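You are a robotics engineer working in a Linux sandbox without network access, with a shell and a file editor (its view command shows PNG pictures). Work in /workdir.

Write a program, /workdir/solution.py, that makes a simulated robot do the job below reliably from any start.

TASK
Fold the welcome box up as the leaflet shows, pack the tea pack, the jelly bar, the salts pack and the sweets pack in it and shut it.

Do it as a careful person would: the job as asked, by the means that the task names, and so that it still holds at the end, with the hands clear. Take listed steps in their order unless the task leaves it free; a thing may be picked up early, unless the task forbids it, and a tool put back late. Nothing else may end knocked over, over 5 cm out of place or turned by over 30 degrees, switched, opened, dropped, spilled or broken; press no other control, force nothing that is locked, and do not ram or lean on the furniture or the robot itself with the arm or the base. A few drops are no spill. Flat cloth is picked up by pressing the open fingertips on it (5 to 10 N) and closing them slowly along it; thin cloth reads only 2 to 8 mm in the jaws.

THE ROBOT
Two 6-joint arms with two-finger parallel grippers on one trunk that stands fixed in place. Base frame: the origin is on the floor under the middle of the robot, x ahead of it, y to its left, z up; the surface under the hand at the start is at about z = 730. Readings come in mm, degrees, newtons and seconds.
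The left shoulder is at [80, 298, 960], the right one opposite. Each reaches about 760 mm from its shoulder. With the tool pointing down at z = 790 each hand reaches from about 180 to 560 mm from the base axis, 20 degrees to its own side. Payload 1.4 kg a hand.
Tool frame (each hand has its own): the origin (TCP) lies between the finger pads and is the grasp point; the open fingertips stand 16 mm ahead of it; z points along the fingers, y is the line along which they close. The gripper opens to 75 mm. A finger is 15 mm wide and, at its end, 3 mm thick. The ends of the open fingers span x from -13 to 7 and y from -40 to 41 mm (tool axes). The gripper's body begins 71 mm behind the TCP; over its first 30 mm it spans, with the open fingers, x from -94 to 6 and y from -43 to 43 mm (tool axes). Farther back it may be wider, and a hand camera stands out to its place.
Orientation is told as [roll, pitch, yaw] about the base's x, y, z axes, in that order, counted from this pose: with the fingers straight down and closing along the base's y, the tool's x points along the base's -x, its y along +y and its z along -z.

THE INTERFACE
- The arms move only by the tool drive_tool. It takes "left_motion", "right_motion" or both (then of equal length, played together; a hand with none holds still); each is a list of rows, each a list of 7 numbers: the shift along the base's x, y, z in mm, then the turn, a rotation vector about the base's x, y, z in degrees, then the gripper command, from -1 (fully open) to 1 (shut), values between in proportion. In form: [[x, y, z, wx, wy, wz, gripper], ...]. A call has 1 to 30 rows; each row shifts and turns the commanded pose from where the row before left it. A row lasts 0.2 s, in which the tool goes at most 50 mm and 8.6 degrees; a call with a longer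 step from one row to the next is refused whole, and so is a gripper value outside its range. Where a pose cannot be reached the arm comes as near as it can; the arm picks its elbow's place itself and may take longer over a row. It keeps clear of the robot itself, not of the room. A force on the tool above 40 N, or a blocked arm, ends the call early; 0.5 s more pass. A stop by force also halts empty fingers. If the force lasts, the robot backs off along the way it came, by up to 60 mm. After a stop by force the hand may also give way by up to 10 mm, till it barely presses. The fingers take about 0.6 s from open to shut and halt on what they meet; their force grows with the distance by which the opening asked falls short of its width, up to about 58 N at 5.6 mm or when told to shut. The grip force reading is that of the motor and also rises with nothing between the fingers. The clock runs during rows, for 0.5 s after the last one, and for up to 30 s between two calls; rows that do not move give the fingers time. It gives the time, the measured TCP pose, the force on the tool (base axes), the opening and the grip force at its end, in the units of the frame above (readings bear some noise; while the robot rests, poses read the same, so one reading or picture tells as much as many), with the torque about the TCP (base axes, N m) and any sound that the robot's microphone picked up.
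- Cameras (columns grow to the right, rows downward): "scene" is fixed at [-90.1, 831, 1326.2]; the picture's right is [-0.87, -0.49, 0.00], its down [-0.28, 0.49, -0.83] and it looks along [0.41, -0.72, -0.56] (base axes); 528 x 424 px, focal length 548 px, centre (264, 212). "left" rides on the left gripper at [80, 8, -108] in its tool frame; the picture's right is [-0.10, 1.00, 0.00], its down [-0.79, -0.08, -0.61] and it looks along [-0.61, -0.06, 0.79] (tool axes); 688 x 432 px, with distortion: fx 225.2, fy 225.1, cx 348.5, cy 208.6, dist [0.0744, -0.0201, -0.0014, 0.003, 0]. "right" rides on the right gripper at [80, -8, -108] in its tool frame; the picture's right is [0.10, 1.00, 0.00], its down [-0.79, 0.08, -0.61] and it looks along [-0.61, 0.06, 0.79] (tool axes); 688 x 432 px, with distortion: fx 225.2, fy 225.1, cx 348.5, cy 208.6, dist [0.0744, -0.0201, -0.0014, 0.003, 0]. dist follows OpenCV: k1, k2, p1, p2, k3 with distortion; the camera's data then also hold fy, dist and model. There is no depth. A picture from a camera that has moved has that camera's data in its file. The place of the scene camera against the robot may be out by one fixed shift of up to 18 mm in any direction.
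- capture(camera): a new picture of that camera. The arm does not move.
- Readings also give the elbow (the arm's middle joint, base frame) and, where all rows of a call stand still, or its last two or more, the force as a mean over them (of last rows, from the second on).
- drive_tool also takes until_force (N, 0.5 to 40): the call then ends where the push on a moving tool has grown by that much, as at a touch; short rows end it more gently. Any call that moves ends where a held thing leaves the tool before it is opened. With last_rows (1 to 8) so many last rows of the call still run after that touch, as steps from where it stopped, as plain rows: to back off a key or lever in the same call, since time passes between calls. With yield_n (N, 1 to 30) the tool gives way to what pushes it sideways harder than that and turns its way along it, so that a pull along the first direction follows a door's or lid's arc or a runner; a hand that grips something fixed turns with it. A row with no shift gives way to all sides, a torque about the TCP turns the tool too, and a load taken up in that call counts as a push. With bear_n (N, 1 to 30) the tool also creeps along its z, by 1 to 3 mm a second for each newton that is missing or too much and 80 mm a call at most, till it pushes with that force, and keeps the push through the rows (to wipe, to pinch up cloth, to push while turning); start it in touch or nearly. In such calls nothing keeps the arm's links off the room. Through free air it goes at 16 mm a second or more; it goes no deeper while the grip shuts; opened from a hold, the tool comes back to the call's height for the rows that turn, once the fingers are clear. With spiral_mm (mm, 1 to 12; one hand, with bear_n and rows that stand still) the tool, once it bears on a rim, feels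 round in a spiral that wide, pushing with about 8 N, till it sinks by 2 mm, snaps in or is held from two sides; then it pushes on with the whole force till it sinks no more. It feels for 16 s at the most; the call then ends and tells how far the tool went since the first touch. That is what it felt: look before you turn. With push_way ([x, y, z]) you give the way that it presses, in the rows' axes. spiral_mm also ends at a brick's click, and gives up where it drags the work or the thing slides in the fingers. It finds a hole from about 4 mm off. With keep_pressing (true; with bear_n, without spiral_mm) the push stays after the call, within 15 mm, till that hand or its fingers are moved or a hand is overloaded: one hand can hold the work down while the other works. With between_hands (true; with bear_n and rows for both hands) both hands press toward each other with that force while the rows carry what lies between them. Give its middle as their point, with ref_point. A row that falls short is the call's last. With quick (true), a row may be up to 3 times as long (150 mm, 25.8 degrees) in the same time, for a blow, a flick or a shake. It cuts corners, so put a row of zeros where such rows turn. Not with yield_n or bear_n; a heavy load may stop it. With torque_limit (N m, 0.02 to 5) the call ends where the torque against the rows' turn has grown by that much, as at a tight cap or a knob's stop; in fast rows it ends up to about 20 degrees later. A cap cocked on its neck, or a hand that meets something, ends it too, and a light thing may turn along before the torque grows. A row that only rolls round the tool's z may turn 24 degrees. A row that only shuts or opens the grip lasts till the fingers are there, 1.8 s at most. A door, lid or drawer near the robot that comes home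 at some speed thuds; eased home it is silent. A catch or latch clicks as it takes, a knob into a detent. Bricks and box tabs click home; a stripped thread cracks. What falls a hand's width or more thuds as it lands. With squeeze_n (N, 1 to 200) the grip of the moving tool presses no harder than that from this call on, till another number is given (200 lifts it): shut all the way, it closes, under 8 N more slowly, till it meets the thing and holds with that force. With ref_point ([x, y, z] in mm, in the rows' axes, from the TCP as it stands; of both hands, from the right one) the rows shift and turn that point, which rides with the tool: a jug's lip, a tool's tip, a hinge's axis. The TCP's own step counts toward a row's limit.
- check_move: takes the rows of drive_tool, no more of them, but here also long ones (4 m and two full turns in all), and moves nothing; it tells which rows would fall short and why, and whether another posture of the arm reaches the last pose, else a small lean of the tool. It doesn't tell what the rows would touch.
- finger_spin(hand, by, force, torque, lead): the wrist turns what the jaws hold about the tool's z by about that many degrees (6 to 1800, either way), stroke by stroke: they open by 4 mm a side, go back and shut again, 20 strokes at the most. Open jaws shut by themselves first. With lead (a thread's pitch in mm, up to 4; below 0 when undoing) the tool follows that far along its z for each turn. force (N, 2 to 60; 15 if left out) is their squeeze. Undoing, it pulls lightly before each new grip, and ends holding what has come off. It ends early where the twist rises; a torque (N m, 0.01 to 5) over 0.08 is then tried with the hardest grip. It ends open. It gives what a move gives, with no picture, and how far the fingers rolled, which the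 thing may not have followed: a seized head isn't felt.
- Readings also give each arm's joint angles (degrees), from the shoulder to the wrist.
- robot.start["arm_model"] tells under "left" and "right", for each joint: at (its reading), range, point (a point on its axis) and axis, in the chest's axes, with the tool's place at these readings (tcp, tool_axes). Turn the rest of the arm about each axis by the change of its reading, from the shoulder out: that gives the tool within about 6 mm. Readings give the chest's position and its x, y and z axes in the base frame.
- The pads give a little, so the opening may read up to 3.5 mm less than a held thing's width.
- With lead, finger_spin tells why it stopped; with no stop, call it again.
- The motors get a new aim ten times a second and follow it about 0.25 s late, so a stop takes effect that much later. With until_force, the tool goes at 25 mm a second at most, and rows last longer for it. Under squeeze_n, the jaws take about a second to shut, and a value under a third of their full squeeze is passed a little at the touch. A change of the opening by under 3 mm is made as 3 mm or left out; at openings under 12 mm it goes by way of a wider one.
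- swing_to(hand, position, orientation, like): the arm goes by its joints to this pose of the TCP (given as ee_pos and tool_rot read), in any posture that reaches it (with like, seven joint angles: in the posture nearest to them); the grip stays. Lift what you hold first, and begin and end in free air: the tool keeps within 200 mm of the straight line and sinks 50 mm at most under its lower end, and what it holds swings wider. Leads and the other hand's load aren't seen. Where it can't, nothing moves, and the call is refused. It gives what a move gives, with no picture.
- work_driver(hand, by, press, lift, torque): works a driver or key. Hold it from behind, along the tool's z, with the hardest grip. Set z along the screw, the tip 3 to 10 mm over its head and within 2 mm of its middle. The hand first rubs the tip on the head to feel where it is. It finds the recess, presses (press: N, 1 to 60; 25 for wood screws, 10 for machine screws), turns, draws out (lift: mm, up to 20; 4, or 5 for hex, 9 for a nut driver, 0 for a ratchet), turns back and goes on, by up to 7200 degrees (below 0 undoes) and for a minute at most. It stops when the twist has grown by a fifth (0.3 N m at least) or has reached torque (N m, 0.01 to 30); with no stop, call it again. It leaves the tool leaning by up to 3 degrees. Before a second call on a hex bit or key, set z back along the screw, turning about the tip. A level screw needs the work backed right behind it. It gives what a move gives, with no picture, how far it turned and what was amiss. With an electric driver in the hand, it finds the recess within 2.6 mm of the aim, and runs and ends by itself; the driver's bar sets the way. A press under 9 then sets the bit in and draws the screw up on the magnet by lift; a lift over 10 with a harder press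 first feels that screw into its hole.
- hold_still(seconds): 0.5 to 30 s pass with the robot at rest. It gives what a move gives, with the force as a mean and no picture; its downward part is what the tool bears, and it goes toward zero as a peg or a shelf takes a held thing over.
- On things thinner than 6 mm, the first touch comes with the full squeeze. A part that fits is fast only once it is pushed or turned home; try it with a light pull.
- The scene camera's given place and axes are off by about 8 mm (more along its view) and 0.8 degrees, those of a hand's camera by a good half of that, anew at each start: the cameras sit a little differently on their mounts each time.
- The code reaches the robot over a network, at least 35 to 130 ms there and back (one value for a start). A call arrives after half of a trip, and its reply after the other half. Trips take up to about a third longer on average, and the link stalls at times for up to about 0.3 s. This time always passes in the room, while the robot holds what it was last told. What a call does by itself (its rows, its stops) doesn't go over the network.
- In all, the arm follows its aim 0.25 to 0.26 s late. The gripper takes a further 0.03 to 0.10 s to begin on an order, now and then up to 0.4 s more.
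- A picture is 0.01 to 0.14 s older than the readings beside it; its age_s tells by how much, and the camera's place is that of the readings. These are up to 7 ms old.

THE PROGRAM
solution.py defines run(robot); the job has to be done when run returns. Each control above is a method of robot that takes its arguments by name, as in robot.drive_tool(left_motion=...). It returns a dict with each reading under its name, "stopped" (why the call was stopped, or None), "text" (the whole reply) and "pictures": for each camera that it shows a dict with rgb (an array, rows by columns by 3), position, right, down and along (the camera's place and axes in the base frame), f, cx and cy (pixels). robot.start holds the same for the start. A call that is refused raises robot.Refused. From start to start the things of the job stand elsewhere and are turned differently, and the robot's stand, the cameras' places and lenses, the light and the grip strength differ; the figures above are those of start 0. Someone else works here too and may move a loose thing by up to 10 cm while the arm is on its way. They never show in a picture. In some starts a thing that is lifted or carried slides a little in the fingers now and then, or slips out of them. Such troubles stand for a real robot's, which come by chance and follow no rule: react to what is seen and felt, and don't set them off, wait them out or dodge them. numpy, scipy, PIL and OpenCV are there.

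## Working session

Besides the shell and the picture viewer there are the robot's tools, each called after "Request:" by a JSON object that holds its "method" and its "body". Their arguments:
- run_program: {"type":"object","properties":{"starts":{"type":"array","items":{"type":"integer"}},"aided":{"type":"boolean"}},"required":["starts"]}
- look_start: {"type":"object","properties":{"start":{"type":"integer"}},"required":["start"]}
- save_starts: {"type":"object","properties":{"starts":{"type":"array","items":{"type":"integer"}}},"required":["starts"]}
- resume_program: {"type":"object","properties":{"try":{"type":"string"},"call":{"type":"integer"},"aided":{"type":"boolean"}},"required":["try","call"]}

Start 0 reads:
time_s: 0.0
left_ee_pos: [281.0, 278.3, 985.6]
left_tool_rot: [0.3, 0.0, 0.1]
left_contact_force: [-0.2, -0.4, -0.9]
left_wrist_torque: [0.0, 0.0, 0.01]
left_gripper_width: 75.0
left_grasp_force: 0.2
left_joint angles: [4.8, -1.4, 0.0, 104.7, 76.7, 90.3, 5.0]
left_elbow: [74.1, 299.0, 1223.9]
right_ee_pos: [272.0, -11.7, 940.6]
right_tool_rot: [0.2, 0.2, 0.1]
right_contact_force: [-0.5, -0.2, 0.4]
right_wrist_torque: [-0.01, 0.02, 0.02]
right_gripper_width: 75.0
right_grasp_force: 0.0
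right_joint angles: [48.3, 25.6, 0.0, 82.1, 72.3, 89.7, 48.2]
right_elbow: [149.0, -200.0, 1198.2]
chest position: [0.0, -0.1, 959.9]
chest axes: [[1.0, -0.0002, 0.0], [0.0002, 1.0, 0.0], [0.0, 0.0, 1.0]]
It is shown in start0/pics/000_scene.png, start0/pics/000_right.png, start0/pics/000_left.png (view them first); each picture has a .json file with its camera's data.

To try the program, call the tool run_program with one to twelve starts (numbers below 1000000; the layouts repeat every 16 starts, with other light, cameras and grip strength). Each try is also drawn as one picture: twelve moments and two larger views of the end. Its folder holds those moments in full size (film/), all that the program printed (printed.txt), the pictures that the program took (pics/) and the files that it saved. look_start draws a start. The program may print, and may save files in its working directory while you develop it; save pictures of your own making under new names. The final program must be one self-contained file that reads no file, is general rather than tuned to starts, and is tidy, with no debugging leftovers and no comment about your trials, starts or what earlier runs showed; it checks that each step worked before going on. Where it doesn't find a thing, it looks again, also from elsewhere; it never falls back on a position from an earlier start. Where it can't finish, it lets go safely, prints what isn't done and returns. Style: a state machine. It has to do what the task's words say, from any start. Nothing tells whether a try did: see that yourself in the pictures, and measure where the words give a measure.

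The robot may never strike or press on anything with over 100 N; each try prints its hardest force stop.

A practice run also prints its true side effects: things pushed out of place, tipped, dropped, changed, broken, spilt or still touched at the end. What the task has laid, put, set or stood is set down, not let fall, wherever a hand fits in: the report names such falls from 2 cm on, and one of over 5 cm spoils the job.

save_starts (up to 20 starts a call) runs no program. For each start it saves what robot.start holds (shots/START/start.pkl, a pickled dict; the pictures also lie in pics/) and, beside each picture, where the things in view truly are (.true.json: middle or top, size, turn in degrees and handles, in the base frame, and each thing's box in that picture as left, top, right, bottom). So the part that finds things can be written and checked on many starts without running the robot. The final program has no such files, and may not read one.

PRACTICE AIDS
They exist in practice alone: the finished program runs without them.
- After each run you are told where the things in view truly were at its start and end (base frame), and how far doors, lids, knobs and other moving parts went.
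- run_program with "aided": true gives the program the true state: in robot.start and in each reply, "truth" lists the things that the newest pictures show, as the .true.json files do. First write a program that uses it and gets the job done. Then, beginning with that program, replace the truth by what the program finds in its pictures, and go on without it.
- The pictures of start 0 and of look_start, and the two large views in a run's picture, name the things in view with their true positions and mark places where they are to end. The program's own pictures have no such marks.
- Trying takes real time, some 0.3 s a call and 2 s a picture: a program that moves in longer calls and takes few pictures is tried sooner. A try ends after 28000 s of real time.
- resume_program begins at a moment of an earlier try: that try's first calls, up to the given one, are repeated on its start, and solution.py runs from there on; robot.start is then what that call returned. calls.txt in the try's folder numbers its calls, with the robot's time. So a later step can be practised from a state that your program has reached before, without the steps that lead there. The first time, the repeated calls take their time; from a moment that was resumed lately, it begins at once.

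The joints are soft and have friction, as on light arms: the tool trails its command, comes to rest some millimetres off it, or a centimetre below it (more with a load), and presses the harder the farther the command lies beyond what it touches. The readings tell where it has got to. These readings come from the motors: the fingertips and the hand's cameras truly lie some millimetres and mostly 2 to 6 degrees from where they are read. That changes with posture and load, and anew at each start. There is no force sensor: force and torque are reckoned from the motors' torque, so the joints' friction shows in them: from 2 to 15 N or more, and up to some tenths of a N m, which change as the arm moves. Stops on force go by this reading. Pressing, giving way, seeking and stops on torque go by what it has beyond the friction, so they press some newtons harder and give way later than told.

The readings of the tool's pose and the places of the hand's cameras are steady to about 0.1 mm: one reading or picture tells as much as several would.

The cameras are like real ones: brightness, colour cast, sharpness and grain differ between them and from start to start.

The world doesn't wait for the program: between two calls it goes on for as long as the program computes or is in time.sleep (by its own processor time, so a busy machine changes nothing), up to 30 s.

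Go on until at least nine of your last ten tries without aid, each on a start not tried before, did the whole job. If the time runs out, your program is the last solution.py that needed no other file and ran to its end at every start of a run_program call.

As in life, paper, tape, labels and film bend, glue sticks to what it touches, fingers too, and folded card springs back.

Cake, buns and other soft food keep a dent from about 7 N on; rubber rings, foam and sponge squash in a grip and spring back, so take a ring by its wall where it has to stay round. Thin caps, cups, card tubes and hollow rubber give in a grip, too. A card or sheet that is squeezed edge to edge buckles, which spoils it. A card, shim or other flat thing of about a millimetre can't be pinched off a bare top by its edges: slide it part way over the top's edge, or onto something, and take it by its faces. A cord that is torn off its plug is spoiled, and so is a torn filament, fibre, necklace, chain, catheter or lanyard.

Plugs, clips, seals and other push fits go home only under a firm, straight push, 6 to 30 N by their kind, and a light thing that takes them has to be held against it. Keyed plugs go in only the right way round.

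```bash
cd /workdir; ls -laR . | head -50; cat start0/pics/*.json; nproc; free -g; python3 --version
```

```text
.:
total 16
drwxr-xr-x  4 agent agent 4096 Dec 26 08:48 .
drwxr-xr-x 22 root  root  4096 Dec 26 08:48 ..
drwxr-xr-x  2 agent agent 4096 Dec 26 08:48 pics
drwxr-xr-x  3 agent agent 4096 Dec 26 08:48 start0

./pics:
total 8
drwxr-xr-x 2 agent agent 4096 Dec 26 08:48 .
drwxr-xr-x 4 agent agent 4096 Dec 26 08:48 ..

./start0:
total 12
drwxr-xr-x 3 agent agent 4096 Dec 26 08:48 .
drwxr-xr-x 4 agent agent 4096 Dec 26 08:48 ..
drwxr-xr-x 2 agent agent 4096 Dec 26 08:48 pics

./start0/pics:
total 1164
drwxr-xr-x 2 agent agent   4096 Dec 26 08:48 .
drwxr-xr-x 3 agent agent   4096 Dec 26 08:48 ..
-rw-r--r-- 1 agent agent    275 Jan  1  1970 000_left.json
-rw-r--r-- 1 agent agent 414249 Jan  1  1970 000_left.png
-rw-r--r-- 1 agent agent    272 Jan  1  1970 000_right.json
-rw-r--r-- 1 agent agent 393073 Jan  1  1970 000_right.png
-rw-r--r-- 1 agent agent    197 Jan  1  1970 000_scene.json
-rw-r--r-- 1 agent agent 356559 Jan  1  1970 000_scene.png
{"position": [201.0, 285.4, 1094.7], "right": [0.0954, 0.9954, 0.0075], "down": [0.7877, -0.0801, 0.6109], "along": [0.6087, -0.0523, -0.7917], "f": 225.2, "cx": 348.5, "cy": 208.6, "fy": 225.1, "dist": [0.0744, -0.0201, -0.0014, 0.003, 0], "model": "radial", "age_s": 0.066}{"position": [192.9, -19.6, 1049.2], "right": [-0.0987, 0.9951, 0.005], "down": [0.789, 0.0752, 0.6096], "along": [0.6064, 0.0641, -0.7926], "f": 225.2, "cx": 348.5, "cy": 208.6, "fy": 225.1, "dist": [0.0744, -0.0201, -0.0014, 0.003, 0], "model": "radial", "age_s": 0.081}{"position": [-90.1, 831.0, 1326.2], "right": [-0.8697, -0.4936, 0.0], "down": [-0.2784, 0.4906, -0.8257], "along": [0.4075, -0.7181, -0.5641], "f": 547.6, "cx": 264.0, "cy": 212.0, "age_s":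 0.082}2
               total        used        free      shared  buff/cache   available
Mem:               3           0           3           0           0           3
Swap:              0           0           0
Python 3.13.15
```

View /workdir/start0/pics/000_scene.png

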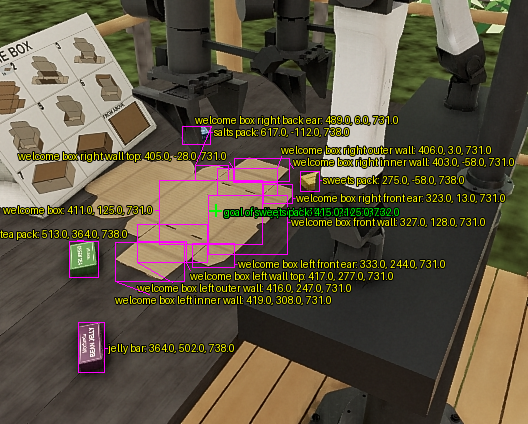

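View /workdir/start0/pics/000_right.png

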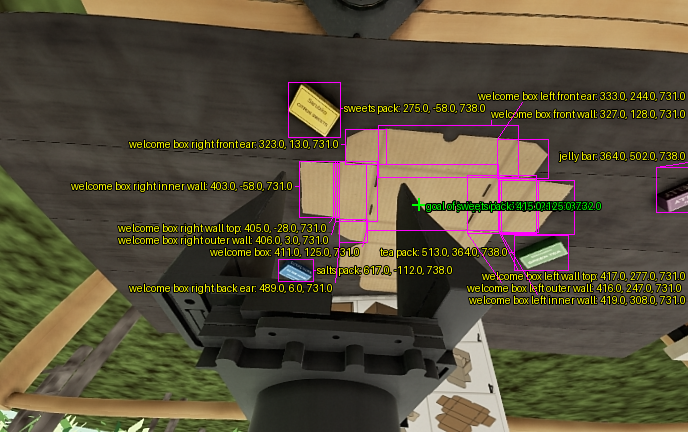

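View /workdir/start0/pics/000_left.png

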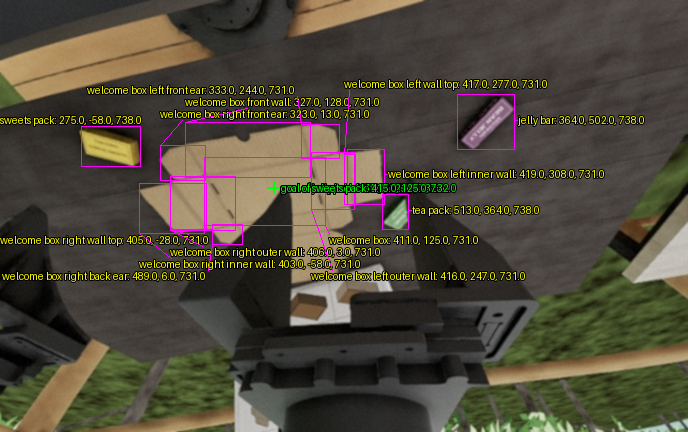

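Request:
{"method": "save_starts", "body": {"starts": [0,1,2,3,4,5,6,7,8,9,10,11,12,13,14,15]}}

```text
shots/0: start.pkl, pics/000_scene.true.json, pics/000_right.true.json, pics/000_left.true.json
shots/1: start.pkl, pics/000_scene.true.json, pics/000_right.true.json, pics/000_left.true.json
shots/2: start.pkl, pics/000_scene.true.json, pics/000_right.true.json, pics/000_left.true.json
shots/3: start.pkl, pics/000_scene.true.json, pics/000_right.true.json, pics/000_left.true.json
shots/4: start.pkl, pics/000_scene.true.json, pics/000_right.true.json, pics/000_left.true.json
shots/5: start.pkl, pics/000_scene.true.json, pics/000_right.true.json, pics/000_left.true.json
shots/6: start.pkl, pics/000_scene.true.json, pics/000_right.true.json, pics/000_left.true.json
shots/7: start.pkl, pics/000_scene.true.json, pics/000_right.true.json, pics/000_left.true.json
shots/8: start.pkl, pics/000_scene.true.json, pics/000_right.true.json, pics/000_left.true.json
shots/9: start.pkl, pics/000_scene.true.json, pics/000_right.true.json, pics/000_left.true.json
shots/10: start.pkl, pics/000_scene.true.json, pics/000_right.true.json, pics/000_left.true.json
shots/11: start.pkl, pics/000_scene.true.json, pics/000_right.true.json, pics/000_left.true.json
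shots/12: start.pkl, pics/000_scene.true.json, pics/000_right.true.json, pics/000_left.true.json
shots/13: start.pkl, pics/000_scene.true.json, pics/000_right.true.json, pics/000_left.true.json
shots/14: start.pkl, pics/000_scene.true.json, pics/000_right.true.json, pics/000_left.true.json
shots/15: start.pkl, pics/000_scene.true.json, pics/000_right.true.json, pics/000_left.true.json
```

```bash
cd /workdir; ls -R shots/0; cat shots/0/pics/000_scene.true.json; echo; python3 -c "
import pickle
d=pickle.load(open('shots/0/start.pkl','rb'))
for k,v in d.items():
    if k=='pictures':
        for c,p in v.items(): print(c,{a:(b.shape if hasattr(b,'shape') else b) for a,b in p.items()})
    else: print(k,':',v)
"
```

```text
shots/0:
pics
start.pkl

shots/0/pics:
000_left.json
000_left.png
000_left.true.json
000_right.json
000_right.png
000_right.true.json
000_scene.json
000_scene.png
000_scene.true.json
{"time_s": 0.0, "things": [{"name": "welcome box", "centre": [411.0, 125.0, 731.0], "size": [186.0, 112.0, 2.0], "yaw": -92.0, "tilt": 0, "foot_top_z": [730.0, 732.0], "box": [159, 180, 262, 244]}, {"name": "tea pack", "centre": [513.0, 364.0, 738.0], "size": [68.0, 42.0, 17.0], "yaw": 137.0, "tilt": 0, "foot_top_z": [730.0, 747.0], "box": [69, 241, 98, 277]}, {"name": "welcome box inside", "top": [415.0, 125.0, 732.0], "size": [147.0, 86.0], "yaw": -92.0}, {"name": "jelly bar", "centre": [364.0, 502.0, 738.0], "size": [72.0, 30.0, 17.0], "yaw": -44.0, "tilt": 0, "foot_top_z": [730.0, 747.0], "box": [78, 322, 104, 372]}, {"name": "salts pack", "centre": [617.0, -112.0, 738.0], "size": [62.0, 40.0, 17.0], "yaw": -129.0, "tilt": 0, "foot_top_z": [730.0, 747.0], "box": [182, 126, 210, 144]}, {"name": "sweets pack", "centre": [275.0, -58.0, 738.0], "size": [56.0, 36.0, 17.0],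 "yaw": 57.0, "tilt": 0, "foot_top_z": [730.0, 747.0], "box": [300, 171, 319, 191]}, {"name": "welcome box right front ear", "centre": [323.0, 13.0, 731.0], "handles": [[326.0, -7.0, 731.0]], "moves": "turns", "axis": [-1.0, 0.04, 0.0], "pivot": [322.0, 38.0, 731.0], "now": -0.0, "shut_open": [90.0, 0.0], "box": [263, 184, 292, 203]}, {"name": "welcome box right wall top", "centre": [405.0, -28.0, 731.0], "moves": "turns", "axis": [-1.0, 0.04, 0.0], "pivot": [405.0, -25.0, 731.0], "now": 0.0, "shut_open": [90.0, 0.0], "box": [233, 168, 277, 182]}, {"name": "welcome box right outer wall", "centre": [406.0, 3.0, 731.0], "moves": "turns", "axis": [-1.0, 0.04, 0.0], "pivot": [407.0, 32.0, 731.0], "now": 0.0, "shut_open": [90.0, 0.0], "box": [217, 168, 277, 195]}, {"name": "welcome box right inner wall", "centre": [403.0, -58.0, 731.0], "handles": [[402.0, -79.0, 731.0]], "moves": "turns", "axis": [-1.0, 0.04, 0.0], "pivot": [404.0, -30.0, 731.0], "now": 0.0, "shut_open": [90.0, 0.0], "box": [234, 158, 289, 181]}, {"name": "welcome box front wall", "centre": [327.0, 128.0, 731.0], "moves": "turns", "axis": [0.04, 1.0, 0.0], "pivot": [355.0, 127.0, 731.0], "now": 0.0, "shut_open": [90.0, 0.0], "box": [208, 195, 287, 254]}, {"name": "welcome box left front ear", "centre": [333.0, 244.0, 731.0], "handles": [[338.0, 263.0, 731.0]], "moves": "turns", "axis": [1.0, -0.04, 0.0], "pivot": [330.0, 219.0, 731.0], "now": -0.0, "shut_open": [90.0, 0.0], "box": [192, 243, 234, 267]}, {"name": "welcome box left wall top", "centre": [417.0, 277.0, 731.0], "moves": "turns", "axis": [1.0, -0.04, 0.0], "pivot": [417.0, 275.0, 731.0], "now": 0.0, "shut_open": [90.0, 0.0], "box": [137, 241, 186, 262]}, {"name": "welcome box left outer wall", "centre": [416.0, 247.0, 731.0], "moves": "turns", "axis":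 [1.0, -0.04, 0.0], "pivot": [415.0, 218.0, 731.0], "now": -0.0, "shut_open": [90.0, 0.0], "box": [137, 224, 207, 262]}, {"name": "welcome box left inner wall", "centre": [419.0, 308.0, 731.0], "handles": [[420.0, 328.0, 731.0]], "moves": "turns", "axis": [1.0, -0.04, 0.0], "pivot": [418.0, 280.0, 731.0], "now": 0.0, "shut_open": [90.0, 0.0], "box": [115, 242, 184, 281]}, {"name": "welcome box right back ear", "centre": [489.0, 6.0, 731.0], "handles": [[484.0, -13.0, 731.0]], "moves": "turns", "axis": [-1.0, 0.04, 0.0], "pivot": [492.0, 30.0, 731.0], "now": 0.0, "shut_open": [90.0, 0.0], "box": [195, 165, 228, 180]}]}
stopped : None
text : time_s: 0.0
left_ee_pos: [281.0, 278.3, 985.6]
left_tool_rot: [0.3, 0.0, 0.1]
left_contact_force: [-0.2, -0.4, -0.9]
left_wrist_torque: [0.0, 0.0, 0.01]
left_gripper_width: 75.0
left_grasp_force: 0.2
left_joint angles: [4.8, -1.4, 0.0, 104.7, 76.7, 90.3, 5.0]
left_elbow: [74.1, 299.0, 1223.9]
right_ee_pos: [272.0, -11.7, 940.6]
right_tool_rot: [0.2, 0.2, 0.1]
right_contact_force: [-0.5, -0.2, 0.4]
right_wrist_torque: [-0.01, 0.02, 0.02]
right_gripper_width: 75.0
right_grasp_force: 0.0
right_joint angles: [48.3, 25.6, 0.0, 82.1, 72.3, 89.7, 48.2]
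right_elbow: [149.0, -200.0, 1198.2]
chest position: [0.0, -0.1, 959.9]
chest axes: [[1.0, -0.0002, 0.0], [0.0002, 1.0, 0.0], [0.0, 0.0, 1.0]]
time_s : 0.0
left_ee_pos : [281.0, 278.3, 985.6]
left_tool_rot : [0.3, 0.0, 0.1]
left_contact_force : [-0.2, -0.4, -0.9]
left_wrist_torque : [0.0, 0.0, 0.01]
left_gripper_width : 75.0
left_grasp_force : 0.2
left_joint angles : [4.8, -1.4, 0.0, 104.7, 76.7, 90.3, 5.0]
left_elbow : [74.1, 299.0, 1223.9]
right_ee_pos : [272.0, -11.7, 940.6]
right_tool_rot : [0.2, 0.2, 0.1]
right_contact_force : [-0.5, -0.2, 0.4]
right_wrist_torque : [-0.01, 0.02, 0.02]
right_gripper_width : 75.0
right_grasp_force : 0.0
right_joint angles : [48.3, 25.6, 0.0, 82.1, 72.3, 89.7, 48.2]
right_elbow : [149.0, -200.0, 1198.2]
chest position : [0.0, -0.1, 959.9]
chest axes : [[1.0, -0.0002, 0.0], [0.0002, 1.0, 0.0], [0.0, 0.0, 1.0]]
scene {'position': (3,), 'right': (3,), 'down': (3,), 'along': (3,), 'f': 547.6, 'cx': 264.0, 'cy': 212.0, 'age_s': 0.082, 'rgb': (424, 528, 3)}
right {'position': (3,), 'right': (3,), 'down': (3,), 'along': (3,), 'f': 225.2, 'cx': 348.5, 'cy': 208.6, 'fy': 225.1, 'dist': (5,), 'model': 'radial', 'age_s': 0.081, 'rgb': (432, 688, 3)}
left {'position': (3,), 'right': (3,), 'down': (3,), 'along': (3,), 'f': 225.2, 'cx': 348.5, 'cy': 208.6, 'fy': 225.1, 'dist': (5,), 'model': 'radial', 'age_s': 0.066, 'rgb': (432, 688, 3)}
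arm_model : {'left': {'at': [4.85, -1.36, 0.0, 104.68, 76.73, 90.34, 4.99], 'range': [[-148.0, 173.0], [-88.0, 118.0], [0.0, 0.0], [2.0, 175.0], [-88.0, 88.0], [2.0, 178.0], [-118.0, 118.0]], 'point': [[60.0, 300.0, -40.9], [79.9, 298.3, 0.0], [79.9, 298.3, 0.0], [73.7, 298.8, 263.9], [325.0, 277.5, 265.9], [364.3, 274.2, 191.8], [325.0, 277.7, 156.6]], 'axis': [[0.0, 0.0, -1.0], [0.0845, 0.9964, 0.0], [0.0, 0.0, 0.0], [0.0845, 0.9964, 0.0], [0.0845, 0.9964, 0.0], [0.9964, -0.0845, -0.0008], [0.0003, -0.0059, 1.0]], 'slides': [False, False, False, False, False, False, False], 'tcp': [280.9, 278.4, 25.6], 'tool_axes': [[-1.0, -0.0026, 0.0003], [-0.0026, 1.0, 0.0059], [-0.0003, 0.0059, -1.0]]}, 'right': {'at': [48.29, 25.59, 0.0, 82.12, 72.27, 89.74, 48.2], 'range': [[-148.0, 173.0], [-88.0, 118.0], [0.0, 0.0], [2.0, 175.0], [-88.0, 88.0], [2.0, 178.0], [-118.0, 118.0]], 'point': [[60.0, -300.0, -40.9], [73.3, -285.1, 0.0], [73.3, -285.1, 0.0], [149.1, -199.9, 238.1], [316.6, -12.1, 220.7], [342.9, 17.4, 146.8], [316.5, -11.9, 111.4]], 'axis': [[0.0, 0.0, 1.0], [-0.7466, 0.6653, 0.0], [0.0, 0.0, 0.0], [-0.7466, 0.6653, 0.0], [-0.7466, 0.6653, 0.0], [-0.6653, -0.7466, -0.0003], [-0.0032, 0.0033, -1.0]], 'slides': [False, False, False, False, False, False, False], 'tcp': [272.1, -11.6, -19.4], 'tool_axes': [[-1.0, -0.0017, 0.0032], [-0.0017, 1.0, 0.0033], [-0.0032, 0.0033, -1.0]]}}
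```

```bash
cd /workdir; mkdir -p w; cat > w/summ.py <<'E'
import json,pickle,glob
for s in range(16):
    T={}
    for c in ['scene','left','right']:
        for t in json.load(open(f'shots/{s}/pics/000_{c}.true.json'))['things']: T[t['name']]=t
    d=pickle.load(open(f'shots/{s}/start.pkl','rb'))
    print('==',s, d['left_ee_pos'],d['right_ee_pos'],d['chest position'],d['pictures']['scene']['position'],d['pictures']['scene']['rgb'].shape,d['pictures']['left']['rgb'].shape)
    for n,t in T.items():
        if 'size' in t: print('  ',n,t.get('centre',t.get('top')),t['size'],t['yaw'])
    print('   ',[n.replace('welcome box ','') for n in T if 'size' not in T[n]])
E
python3 w/summ.py; python3 -c "
from PIL import Image
ims=[Image.open(f'/workdir/shots/{s}/pics/000_scene.png') for s in range(16)]
W,H=528,424
for k in range(2):
    m=Image.new('RGB',(W*3,H*3))
    for i,im in enumerate(ims[k*9:k*9+9]): m.paste(im,((i%3)*W,(i//3)*H))
    m.save(f'/workdir/w/scenes{k}.png')
"
```

```text
== 0 [281.0, 278.3, 985.6] [272.0, -11.7, 940.6] [0.0, -0.1, 959.9] [ -90.1  831.  1326.2] (424, 528, 3) (432, 688, 3)
   welcome box [411.0, 125.0, 731.0] [186.0, 112.0, 2.0] -92.0
   tea pack [513.0, 364.0, 738.0] [68.0, 42.0, 17.0] 137.0
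   welcome box inside [415.0, 125.0, 732.0] [147.0, 86.0] -92.0
   jelly bar [364.0, 502.0, 738.0] [72.0, 30.0, 17.0] -44.0
   salts pack [617.0, -112.0, 738.0] [62.0, 40.0, 17.0] -129.0
   sweets pack [275.0, -58.0, 738.0] [56.0, 36.0, 17.0] 57.0
    ['right front ear', 'right wall top', 'right outer wall', 'right inner wall', 'front wall', 'left front ear', 'left wall top', 'left outer wall', 'left inner wall', 'right back ear']
== 1 [285.2, 170.4, 981.3] [262.9, -73.9, 979.9] [0.2, -0.2, 959.9] [ 350.3 -548.9 1459.2] (424, 528, 3) (432, 688, 3)
   welcome box [313.0, 71.0, 731.0] [186.0, 112.0, 2.0] -112.0
   tea pack [283.0, 348.0, 738.0] [68.0, 42.0, 17.0] 120.0
   welcome box inside [317.0, 70.0, 732.0] [147.0, 86.0] -112.0
   jelly bar [399.0, 442.0, 738.0] [72.0, 30.0, 17.0] -157.0
   salts pack [315.0, -234.0, 738.0] [62.0, 40.0, 17.0] -178.0
   sweets pack [516.0, -223.0, 738.0] [56.0, 36.0, 17.0] 165.0
    ['right wall top', 'right inner wall', 'right outer wall', 'left front ear', 'right back ear', 'left outer wall', 'front wall', 'right front ear', 'left wall top', 'left inner wall']
== 2 [308.0, 245.5, 1016.6] [388.3, -421.3, 941.3] [-0.1, 0.1, 959.9] [ 136.3 -435.3 1655.4] (424, 528, 3) (432, 688, 3)
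   welcome box [398.0, 131.0, 731.0] [186.0, 112.0, 2.0] -99.0
   tea pack [239.0, 445.0, 738.0] [68.0, 42.0, 17.0] 133.0
   welcome box inside [402.0, 131.0, 732.0] [147.0, 86.0] -99.0
   jelly bar [400.0, 489.0, 738.0] [72.0, 30.0, 17.0] 78.0
   salts pack [558.0, -172.0, 738.0] [62.0, 40.0, 17.0] 18.0
   sweets pack [467.0, -122.0, 738.0] [56.0, 36.0, 17.0] -171.0
    ['left front ear', 'front wall', 'left outer wall', 'left wall top', 'left inner wall', 'left back ear', 'back wall', 'right front ear', 'right outer wall', 'right wall top']
== 3 [327.0, 302.8, 1010.4] [270.8, -30.4, 983.0] [-0.0, 0.0, 960.1] [  -14.  -1295.4  1730.9] (424, 528, 3) (432, 688, 3)
   welcome box [357.0, 155.0, 731.0] [186.0, 112.0, 2.0] -121.0
   tea pack [338.0, 512.0, 738.0] [68.0, 42.0, 17.0] 96.0
   welcome box inside [360.0, 153.0, 732.0] [147.0, 86.0] -121.0
   jelly bar [486.0, 358.0, 740.0] [72.0, 30.0, 17.0] -106.0
   salts pack [529.0, -125.0, 738.0] [62.0, 40.0, 17.0] -167.0
   sweets pack [302.0, -233.0, 738.0] [56.0, 36.0, 17.0] 163.0
    ['right inner wall', 'right wall top', 'right outer wall', 'right back ear', 'left front ear', 'right front ear', 'left outer wall', 'left wall top', 'front wall', 'left inner wall']
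== 4 [318.8, 99.1, 940.5] [303.2, -137.8, 996.4] [-0.3, 0.0, 959.9] [  93.7  571.6 1526.2] (424, 528, 3) (432, 688, 3)
   welcome box [350.0, -69.0, 731.0] [186.0, 112.0, 2.0] -94.0
   tea pack [452.0, 247.0, 738.0] [68.0, 42.0, 17.0] 178.0
   welcome box inside [354.0, -69.0, 732.0] [147.0, 86.0] -94.0
   jelly bar [391.0, 353.0, 738.0] [72.0, 30.0, 17.0] 121.0
   salts pack [450.0, -242.0, 740.0] [62.0, 40.0, 17.0] 82.0
   sweets pack [369.0, -354.0, 738.0] [56.0, 36.0, 17.0] -112.0
    ['left wall top', 'left inner wall', 'left outer wall', 'left front ear', 'left back ear', 'front wall', 'right front ear', 'right outer wall', 'right wall top', 'right inner wall']
== 5 [318.7, 276.0, 978.7] [268.2, -48.7, 941.6] [-0.0, 0.2, 960.0] [ 133.1  721.4 1457.6] (424, 528, 3) (432, 688, 3)
   welcome box [357.0, 130.0, 731.0] [186.0, 112.0, 2.0] -112.0
   tea pack [432.0, 424.0, 738.0] [68.0, 42.0, 17.0] 29.0
   welcome box inside [361.0, 128.0, 732.0] [147.0, 86.0] -112.0
   jelly bar [218.0, 331.0, 738.0] [72.0, 30.0, 17.0] -163.0
   salts pack [207.0, -199.0, 738.0] [62.0, 40.0, 17.0] 61.0
   sweets pack [580.0, -103.0, 738.0] [56.0, 36.0, 17.0] 108.0
    ['right inner wall', 'right wall top', 'right outer wall', 'right front ear', 'right back ear', 'left front ear', 'left outer wall', 'left wall top', 'left inner wall', 'front wall']
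== 6 [286.1, 270.5, 941.2] [272.8, -13.4, 940.2] [0.0, 0.0, 960.1] [  93.8  824.1 1320.4] (424, 528, 3) (432, 688, 3)
   welcome box [378.0, 159.0, 731.0] [186.0, 112.0, 2.0] -92.0
   tea pack [400.0, 441.0, 738.0] [68.0, 42.0, 17.0] -56.0
   welcome box inside [382.0, 159.0, 732.0] [147.0, 86.0] -92.0
   jelly bar [593.0, 319.0, 738.0] [72.0, 30.0, 17.0] -72.0
   salts pack [278.0, -123.0, 738.0] [62.0, 40.0, 17.0] 2.0
   sweets pack [462.0, -115.0, 738.0] [56.0, 36.0, 17.0] -167.0
    ['left front ear', 'right front ear', 'right inner wall', 'right wall top', 'left outer wall', 'right outer wall', 'left wall top', 'front wall', 'left inner wall', 'left back ear']
== 7 [355.1, 172.7, 942.0] [318.6, -92.3, 941.6] [0.2, -0.1, 960.0] [ 134.9 1088.8 1494.8] (424, 528, 3) (432, 688, 3)
   welcome box [502.0, 32.0, 731.0] [186.0, 112.0, 2.0] 141.0
   tea pack [462.0, 402.0, 738.0] [68.0, 42.0, 17.0] 25.0
   welcome box inside [500.0, 29.0, 732.0] [147.0, 86.0] 141.0
   jelly bar [400.0, 323.0, 738.0] [72.0, 30.0, 17.0] -5.0
   salts pack [472.0, -335.0, 738.0] [62.0, 40.0, 17.0] 140.0
   sweets pack [268.0, -239.0, 738.0] [56.0, 36.0, 17.0] 69.0
    ['right inner wall', 'right lid wing', 'right wall top', 'tuck flap', 'lid', 'right outer wall', 'right front ear', 'right back ear', 'back wall', 'left lid wing']
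== 8 [344.5, 193.0, 974.5] [327.0, -63.3, 940.7] [-0.0, -0.2, 960.2] [ 402.1  648.1 1559.4] (424, 528, 3) (432, 688, 3)
   welcome box [455.0, 49.0, 731.0] [186.0, 112.0, 2.0] -90.0
   tea pack [584.0, 331.0, 738.0] [68.0, 42.0, 17.0] -26.0
   welcome box inside [459.0, 49.0, 732.0] [147.0, 86.0] -90.0
   jelly bar [452.0, 388.0, 738.0] [72.0, 30.0, 17.0] 179.0
   salts pack [392.0, -210.0, 738.0] [62.0, 40.0, 17.0] -132.0
   sweets pack [604.0, -169.0, 738.0] [56.0, 36.0, 17.0] -18.0
    ['right front ear', 'front wall', 'right outer wall', 'right wall top', 'left front ear', 'right inner wall', 'left wall top', 'left outer wall', 'left inner wall', 'right back ear']
== 9 [347.3, 499.3, 944.9] [246.4, -482.4, 1004.3] [0.0, 0.1, 960.1] [ 298.2  591.6 1655.1] (424, 528, 3) (432, 688, 3)
   welcome box [414.0, -52.0, 731.0] [186.0, 112.0, 2.0] -158.0
   tea pack [493.0, 212.0, 738.0] [68.0, 42.0, 17.0] -30.0
   welcome box inside [416.0, -56.0, 732.0] [147.0, 86.0] -158.0
   jelly bar [542.0, 336.0, 738.0] [72.0, 30.0, 17.0] -168.0
   salts pack [564.0, -346.0, 738.0] [62.0, 40.0, 17.0] -145.0
   sweets pack [313.0, -341.0, 738.0] [56.0, 36.0, 17.0] -123.0
    ['right lid wing', 'right back ear', 'tuck flap', 'right inner wall', 'lid']
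== 10 [316.2, 234.4, 1002.9] [268.7, -48.9, 983.2] [-0.0, 0.0, 960.0] [ 338.3 -663.2 1439.9] (424, 528, 3) (432, 688, 3)
   welcome box [368.0, 86.0, 731.0] [186.0, 112.0, 2.0] -69.0
   tea pack [548.0, 254.0, 740.0] [68.0, 42.0, 17.0] 82.0
   welcome box inside [372.0, 87.0, 732.0] [147.0, 86.0] -69.0
   jelly bar [429.0, 415.0, 738.0] [72.0, 30.0, 17.0] -15.0
   salts pack [515.0, -172.0, 738.0] [62.0, 40.0, 17.0] -79.0
   sweets pack [362.0, -226.0, 738.0] [56.0, 36.0, 17.0] 6.0
    ['right front ear', 'left wall top', 'left inner wall', 'left outer wall', 'front wall', 'left back ear', 'left front ear', 'right outer wall', 'right wall top', 'right inner wall']
== 11 [304.6, 136.9, 1016.0] [319.1, -94.4, 941.3] [0.0, 0.1, 960.1] [  89.3  -43.9 1771.7] (424, 528, 3) (432, 688, 3)
   welcome box [307.0, 12.0, 731.0] [186.0, 112.0, 2.0] -52.0
   tea pack [408.0, 315.0, 738.0] [68.0, 42.0, 17.0] 85.0
   welcome box inside [310.0, 15.0, 732.0] [147.0, 86.0] -52.0
   jelly bar [214.0, 287.0, 738.0] [72.0, 30.0, 17.0] 91.0
   salts pack [598.0, -240.0, 738.0] [62.0, 40.0, 17.0] -79.0
   sweets pack [209.0, -246.0, 738.0] [56.0, 36.0, 17.0] -14.0
    ['right front ear', 'right outer wall', 'right wall top', 'front wall', 'right inner wall', 'right back ear', 'back wall', 'left back ear', 'left front ear', 'left outer wall']
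== 12 [328.9, 219.0, 965.1] [376.5, -453.9, 939.1] [0.1, 0.2, 960.0] [ 195.4 -558.1 1592.2] (424, 528, 3) (432, 688, 3)
   welcome box [392.0, 101.0, 731.0] [186.0, 112.0, 2.0] -127.0
   tea pack [502.0, 504.0, 738.0] [68.0, 42.0, 17.0] 171.0
   welcome box inside [395.0, 99.0, 732.0] [147.0, 86.0] -127.0
   jelly bar [500.0, 404.0, 738.0] [72.0, 30.0, 17.0] -170.0
   salts pack [632.0, -216.0, 738.0] [62.0, 40.0, 17.0] 1.0
   sweets pack [429.0, -171.0, 738.0] [56.0, 36.0, 17.0] 3.0
    ['left front ear', 'front wall', 'left outer wall', 'left wall top', 'left inner wall', 'right front ear', 'left back ear', 'back wall', 'right outer wall', 'right wall top']
== 13 [314.5, 109.2, 982.4] [362.4, -155.5, 941.6] [-0.0, -0.1, 959.8] [ 277.9  608.  1449.7] (424, 528, 3) (432, 688, 3)
   welcome box [361.0, -5.0, 731.0] [186.0, 112.0, 2.0] -91.0
   tea pack [442.0, 287.0, 738.0] [68.0, 42.0, 17.0] -10.0
   welcome box inside [365.0, -6.0, 732.0] [147.0, 86.0] -91.0
   jelly bar [342.0, 247.0, 738.0] [72.0, 30.0, 17.0] -78.0
   salts pack [350.0, -344.0, 738.0] [62.0, 40.0, 17.0] 119.0
   sweets pack [513.0, -325.0, 738.0] [56.0, 36.0, 17.0] 50.0
    ['right wall top', 'right outer wall', 'right inner wall', 'right back ear', 'right front ear', 'left front ear', 'left outer wall', 'left wall top', 'left inner wall', 'back wall']
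== 14 [264.2, 462.9, 981.5] [370.8, -137.3, 940.6] [0.1, -0.0, 960.2] [ 192.8  253.  1774.8] (424, 528, 3) (432, 688, 3)
   welcome box [319.0, 37.0, 731.0] [186.0, 112.0, 2.0] -73.0
   tea pack [449.0, 267.0, 738.0] [68.0, 42.0, 17.0] -142.0
   welcome box inside [323.0, 38.0, 732.0] [147.0, 86.0] -73.0
   jelly bar [510.0, 150.0, 740.0] [72.0, 30.0, 17.0] 49.0
   salts pack [436.0, -255.0, 738.0] [62.0, 40.0, 17.0] -5.0
   sweets pack [268.0, -297.0, 738.0] [56.0, 36.0, 17.0] -119.0
    ['right inner wall', 'right wall top', 'right outer wall', 'right front ear', 'right back ear', 'right lid wing', 'front wall', 'back wall', 'lid', 'left inner wall']
== 15 [215.8, 511.0, 989.0] [324.1, -75.4, 941.0] [0.1, -0.1, 959.9] [-176.4 -278.1 1859.3] (424, 528, 3) (432, 688, 3)
   welcome box [327.0, 84.0, 731.0] [186.0, 112.0, 2.0] -125.0
   tea pack [600.0, 433.0, 738.0] [68.0, 42.0, 17.0] 2.0
   welcome box inside [331.0, 81.0, 732.0] [147.0, 86.0] -125.0
   jelly bar [504.0, 325.0, 738.0] [72.0, 30.0, 17.0] -139.0
   salts pack [520.0, -114.0, 740.0] [62.0, 40.0, 17.0] 156.0
   sweets pack [305.0, -142.0, 738.0] [56.0, 36.0, 17.0] -80.0
    ['right back ear', 'right outer wall', 'right wall top', 'right lid wing', 'right inner wall', 'back wall', 'lid', 'right front ear', 'front wall', 'tuck flap']
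```

View /workdir/w/scenes0.png

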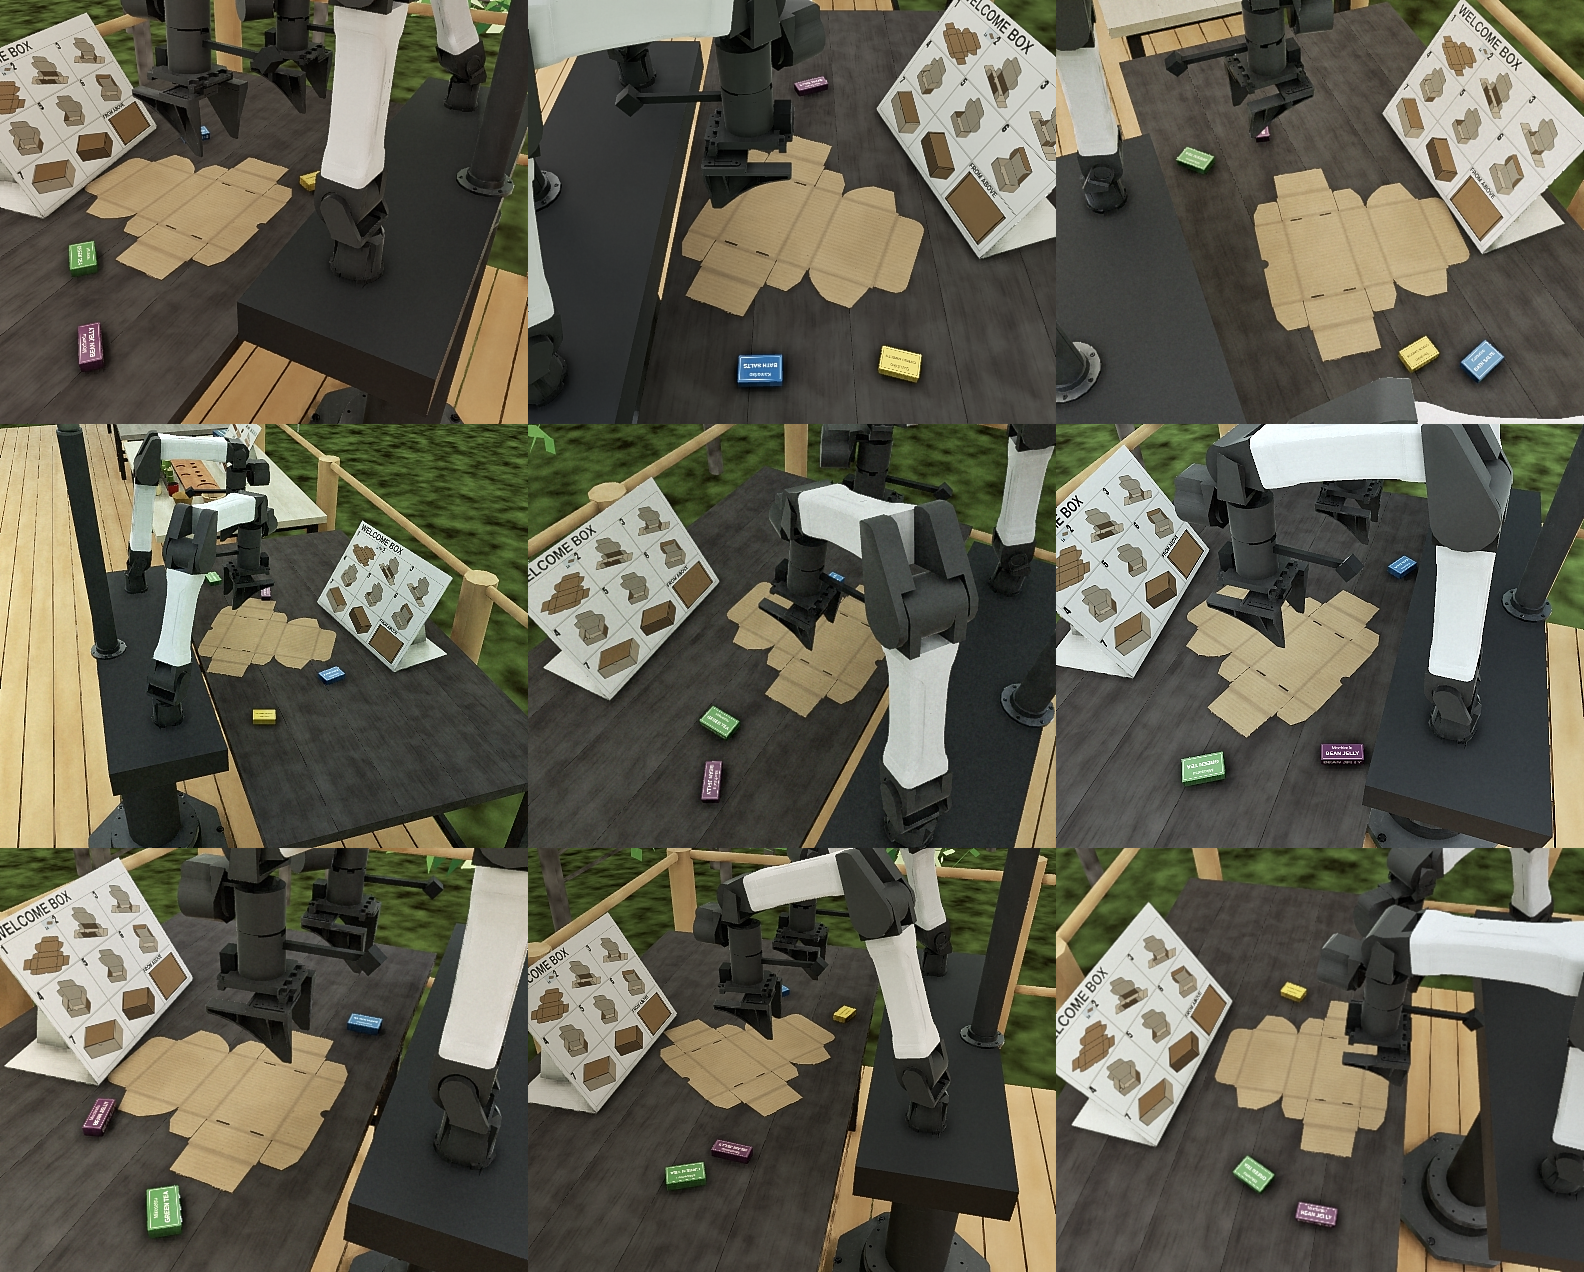

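View /workdir/w/scenes1.png

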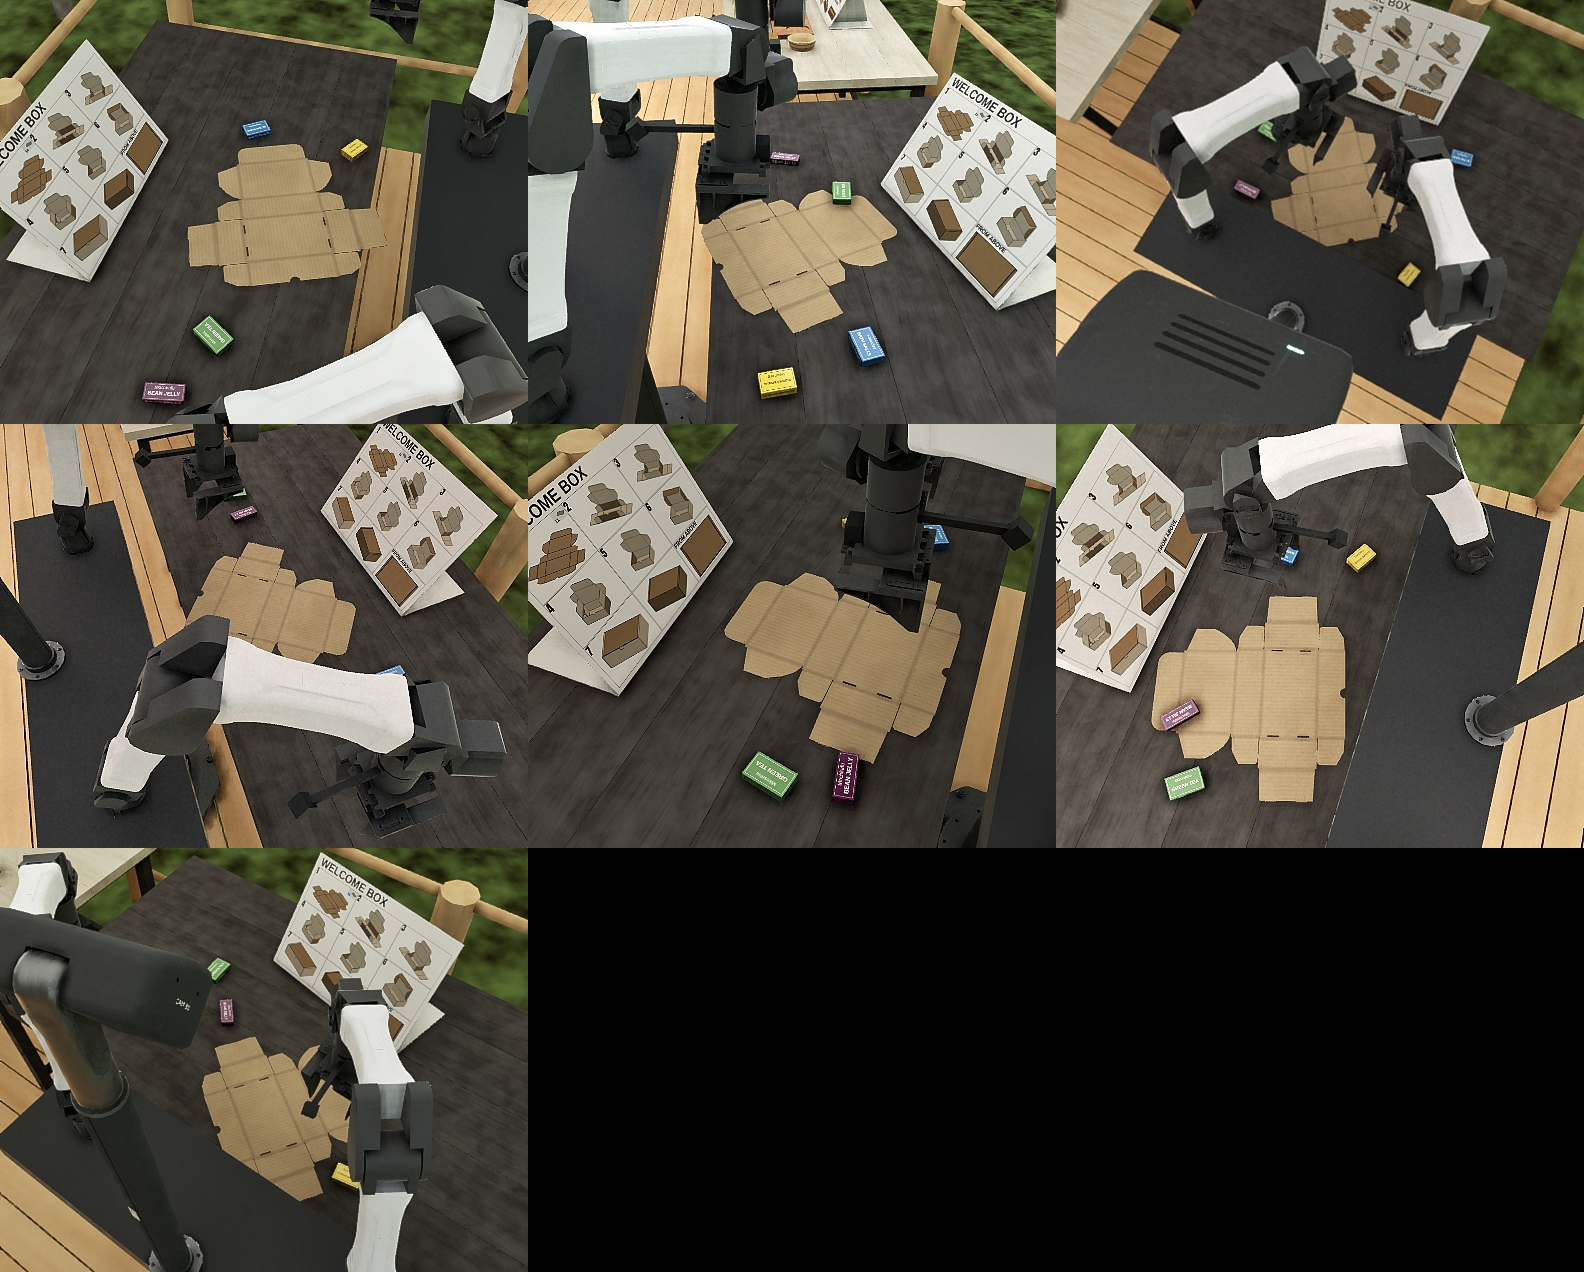

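```bash
cd /workdir; cat > w/geo.py <<'E'
import json,pickle,glob,numpy as np
from collections import defaultdict
A=defaultdict(lambda: defaultdict(list))
for s in range(16):
    T={}
    for c in ['scene','left','right']:
        for t in json.load(open(f'shots/{s}/pics/000_{c}.true.json'))['things']: T[t['name']]=t
    b=T['welcome box']; c=np.array(b['centre']); y=np.radians(b['yaw']+90)
    # refine yaw
    R=np.array([[np.cos(y),-np.sin(y),0],[np.sin(y),np.cos(y),0],[0,0,1]])
    for n,t in T.items():
        if 'pivot' in t:
            A[n]['c'].append(R.T@(np.array(t['centre'])-c)); A[n]['p'].append(R.T@(np.array(t['pivot'])-c)); A[n]['a'].append(R.T@np.array(t['axis']))
            if 'handles' in t: A[n]['h'].append(R.T@(np.array(t['handles'][0])-c))
            A[n]['so'].append(t['shut_open']); A[n]['now'].append(t['now'])
np.set_printoptions(precision=1,suppress=True)
for n in sorted(A): print(n[12:],len(A[n]['c']),{k:np.mean(v,0) for k,v in A[n].items()})
E
python3 w/geo.py; python3 -c "
from PIL import Image
a=Image.open('/workdir/shots/13/pics/000_scene.png').crop((0,0,220,280)).resize((880,1120),Image.LANCZOS)
b=Image.open('/workdir/shots/4/pics/000_scene.png').crop((0,40,220,290)).resize((880,1000),Image.LANCZOS)
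m=Image.new('RGB',(1760,1120)); m.paste(a,(0,0)); m.paste(b,(880,0)); m.save('/workdir/w/leaf.png')
"
```

```text
back wall 7 {'c': array([84.6,  0.3,  0. ]), 'p': array([55.8,  0.3,  0. ]), 'a': array([ 0., -1.,  0.]), 'so': array([90.,  0.]), 'now': np.float64(0.0)}
front wall 13 {'c': array([-84.1,  -0.1,   0. ]), 'p': array([-56. ,  -0.1,   0. ]), 'a': array([-0.,  1.,  0.]), 'so': array([90.,  0.]), 'now': np.float64(0.0)}
left back ear 6 {'c': array([ 82.5, 115.8,   0. ]), 'p': array([84.8, 91. ,  0. ]), 'a': array([1., 0., 0.]), 'h': array([ 78.7, 135.3,   0. ]), 'so': array([90.,  0.]), 'now': np.float64(0.0)}
left front ear 12 {'c': array([-83.1, 115.4,   0. ]), 'p': array([-85.3,  90.8,   0. ]), 'a': array([1., 0., 0.]), 'h': array([-79.4, 134.8,   0. ]), 'so': array([90.,  0.]), 'now': np.float64(0.0)}
left inner wall 12 {'c': array([ -0.3, 183. ,   0. ]), 'p': array([ -0.3, 155.2,   0. ]), 'a': array([1., 0., 0.]), 'h': array([ -0.2, 203.5,   0. ]), 'so': array([90.,  0.]), 'now': np.float64(0.0)}
left lid wing 1 {'c': array([168.5, 108.1,   0. ]), 'p': array([166.3,  87. ,   0. ]), 'a': array([1., 0., 0.]), 'h': array([179.8, 127.6,   0. ]), 'so': array([90.,  0.]), 'now': np.float64(0.0)}
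left outer wall 12 {'c': array([ -0.2, 122.1,   0. ]), 'p': array([-0.4, 93.3,  0. ]), 'a': array([1., 0., 0.]), 'so': array([90.,  0.]), 'now': np.float64(0.0)}
left wall top 11 {'c': array([ -0.5, 152.7,   0. ]), 'p': array([ -0.4, 150.4,   0. ]), 'a': array([1., 0., 0.]), 'so': array([90.,  0.]), 'now': np.float64(0.0)}
lid 4 {'c': array([167.9,   1. ,   0. ]), 'p': array([113.2,   0.6,   0. ]), 'a': array([ 0., -1.,  0.]), 'so': array([90.,  0.]), 'now': np.float64(0.0)}
right back ear 11 {'c': array([  83.6, -115.3,    0. ]), 'p': array([ 85.5, -90.8,   0. ]), 'a': array([-1., -0.,  0.]), 'h': array([  79.6, -134.6,    0. ]), 'so': array([90.,  0.]), 'now': np.float64(0.0)}
right front ear 15 {'c': array([ -82.6, -115.7,    0. ]), 'p': array([-84.8, -91.1,   0. ]), 'a': array([-1., -0.,  0.]), 'h': array([ -78.7, -135. ,    0. ]), 'so': array([90.,  0.]), 'now': np.float64(0.0)}
right inner wall 14 {'c': array([   0.5, -183.2,    0. ]), 'p': array([   0.2, -155.1,    0. ]), 'a': array([-1., -0.,  0.]), 'h': array([   0.6, -203.5,    0. ]), 'so': array([90.,  0.]), 'now': np.float64(0.0)}
right lid wing 4 {'c': array([ 170.4, -105.1,    0. ]), 'p': array([167.6, -83.9,   0. ]), 'a': array([-1., -0.,  0.]), 'h': array([ 182.3, -124.9,    0. ]), 'so': array([90.,  0.]), 'now': np.float64(0.0)}
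right outer wall 15 {'c': array([   0.3, -122. ,    0. ]), 'p': array([  0.1, -93.2,   0. ]), 'a': array([-1., -0.,  0.]), 'so': array([90.,  0.]), 'now': np.float64(0.0)}
right wall top 15 {'c': array([   0.3, -152.8,    0. ]), 'p': array([   0.4, -150.2,    0. ]), 'a': array([-1., -0.,  0.]), 'so': array([90.,  0.]), 'now': np.float64(0.0)}
tuck flap 3 {'c': array([248.4,   1.7,   0. ]), 'p': array([222.6,   1.6,   0. ]), 'a': array([ 0., -1.,  0.]), 'h': array([266.1,   2.1,   0. ]), 'so': array([90.,  0.]), 'now': np.float64(0.0)}
```

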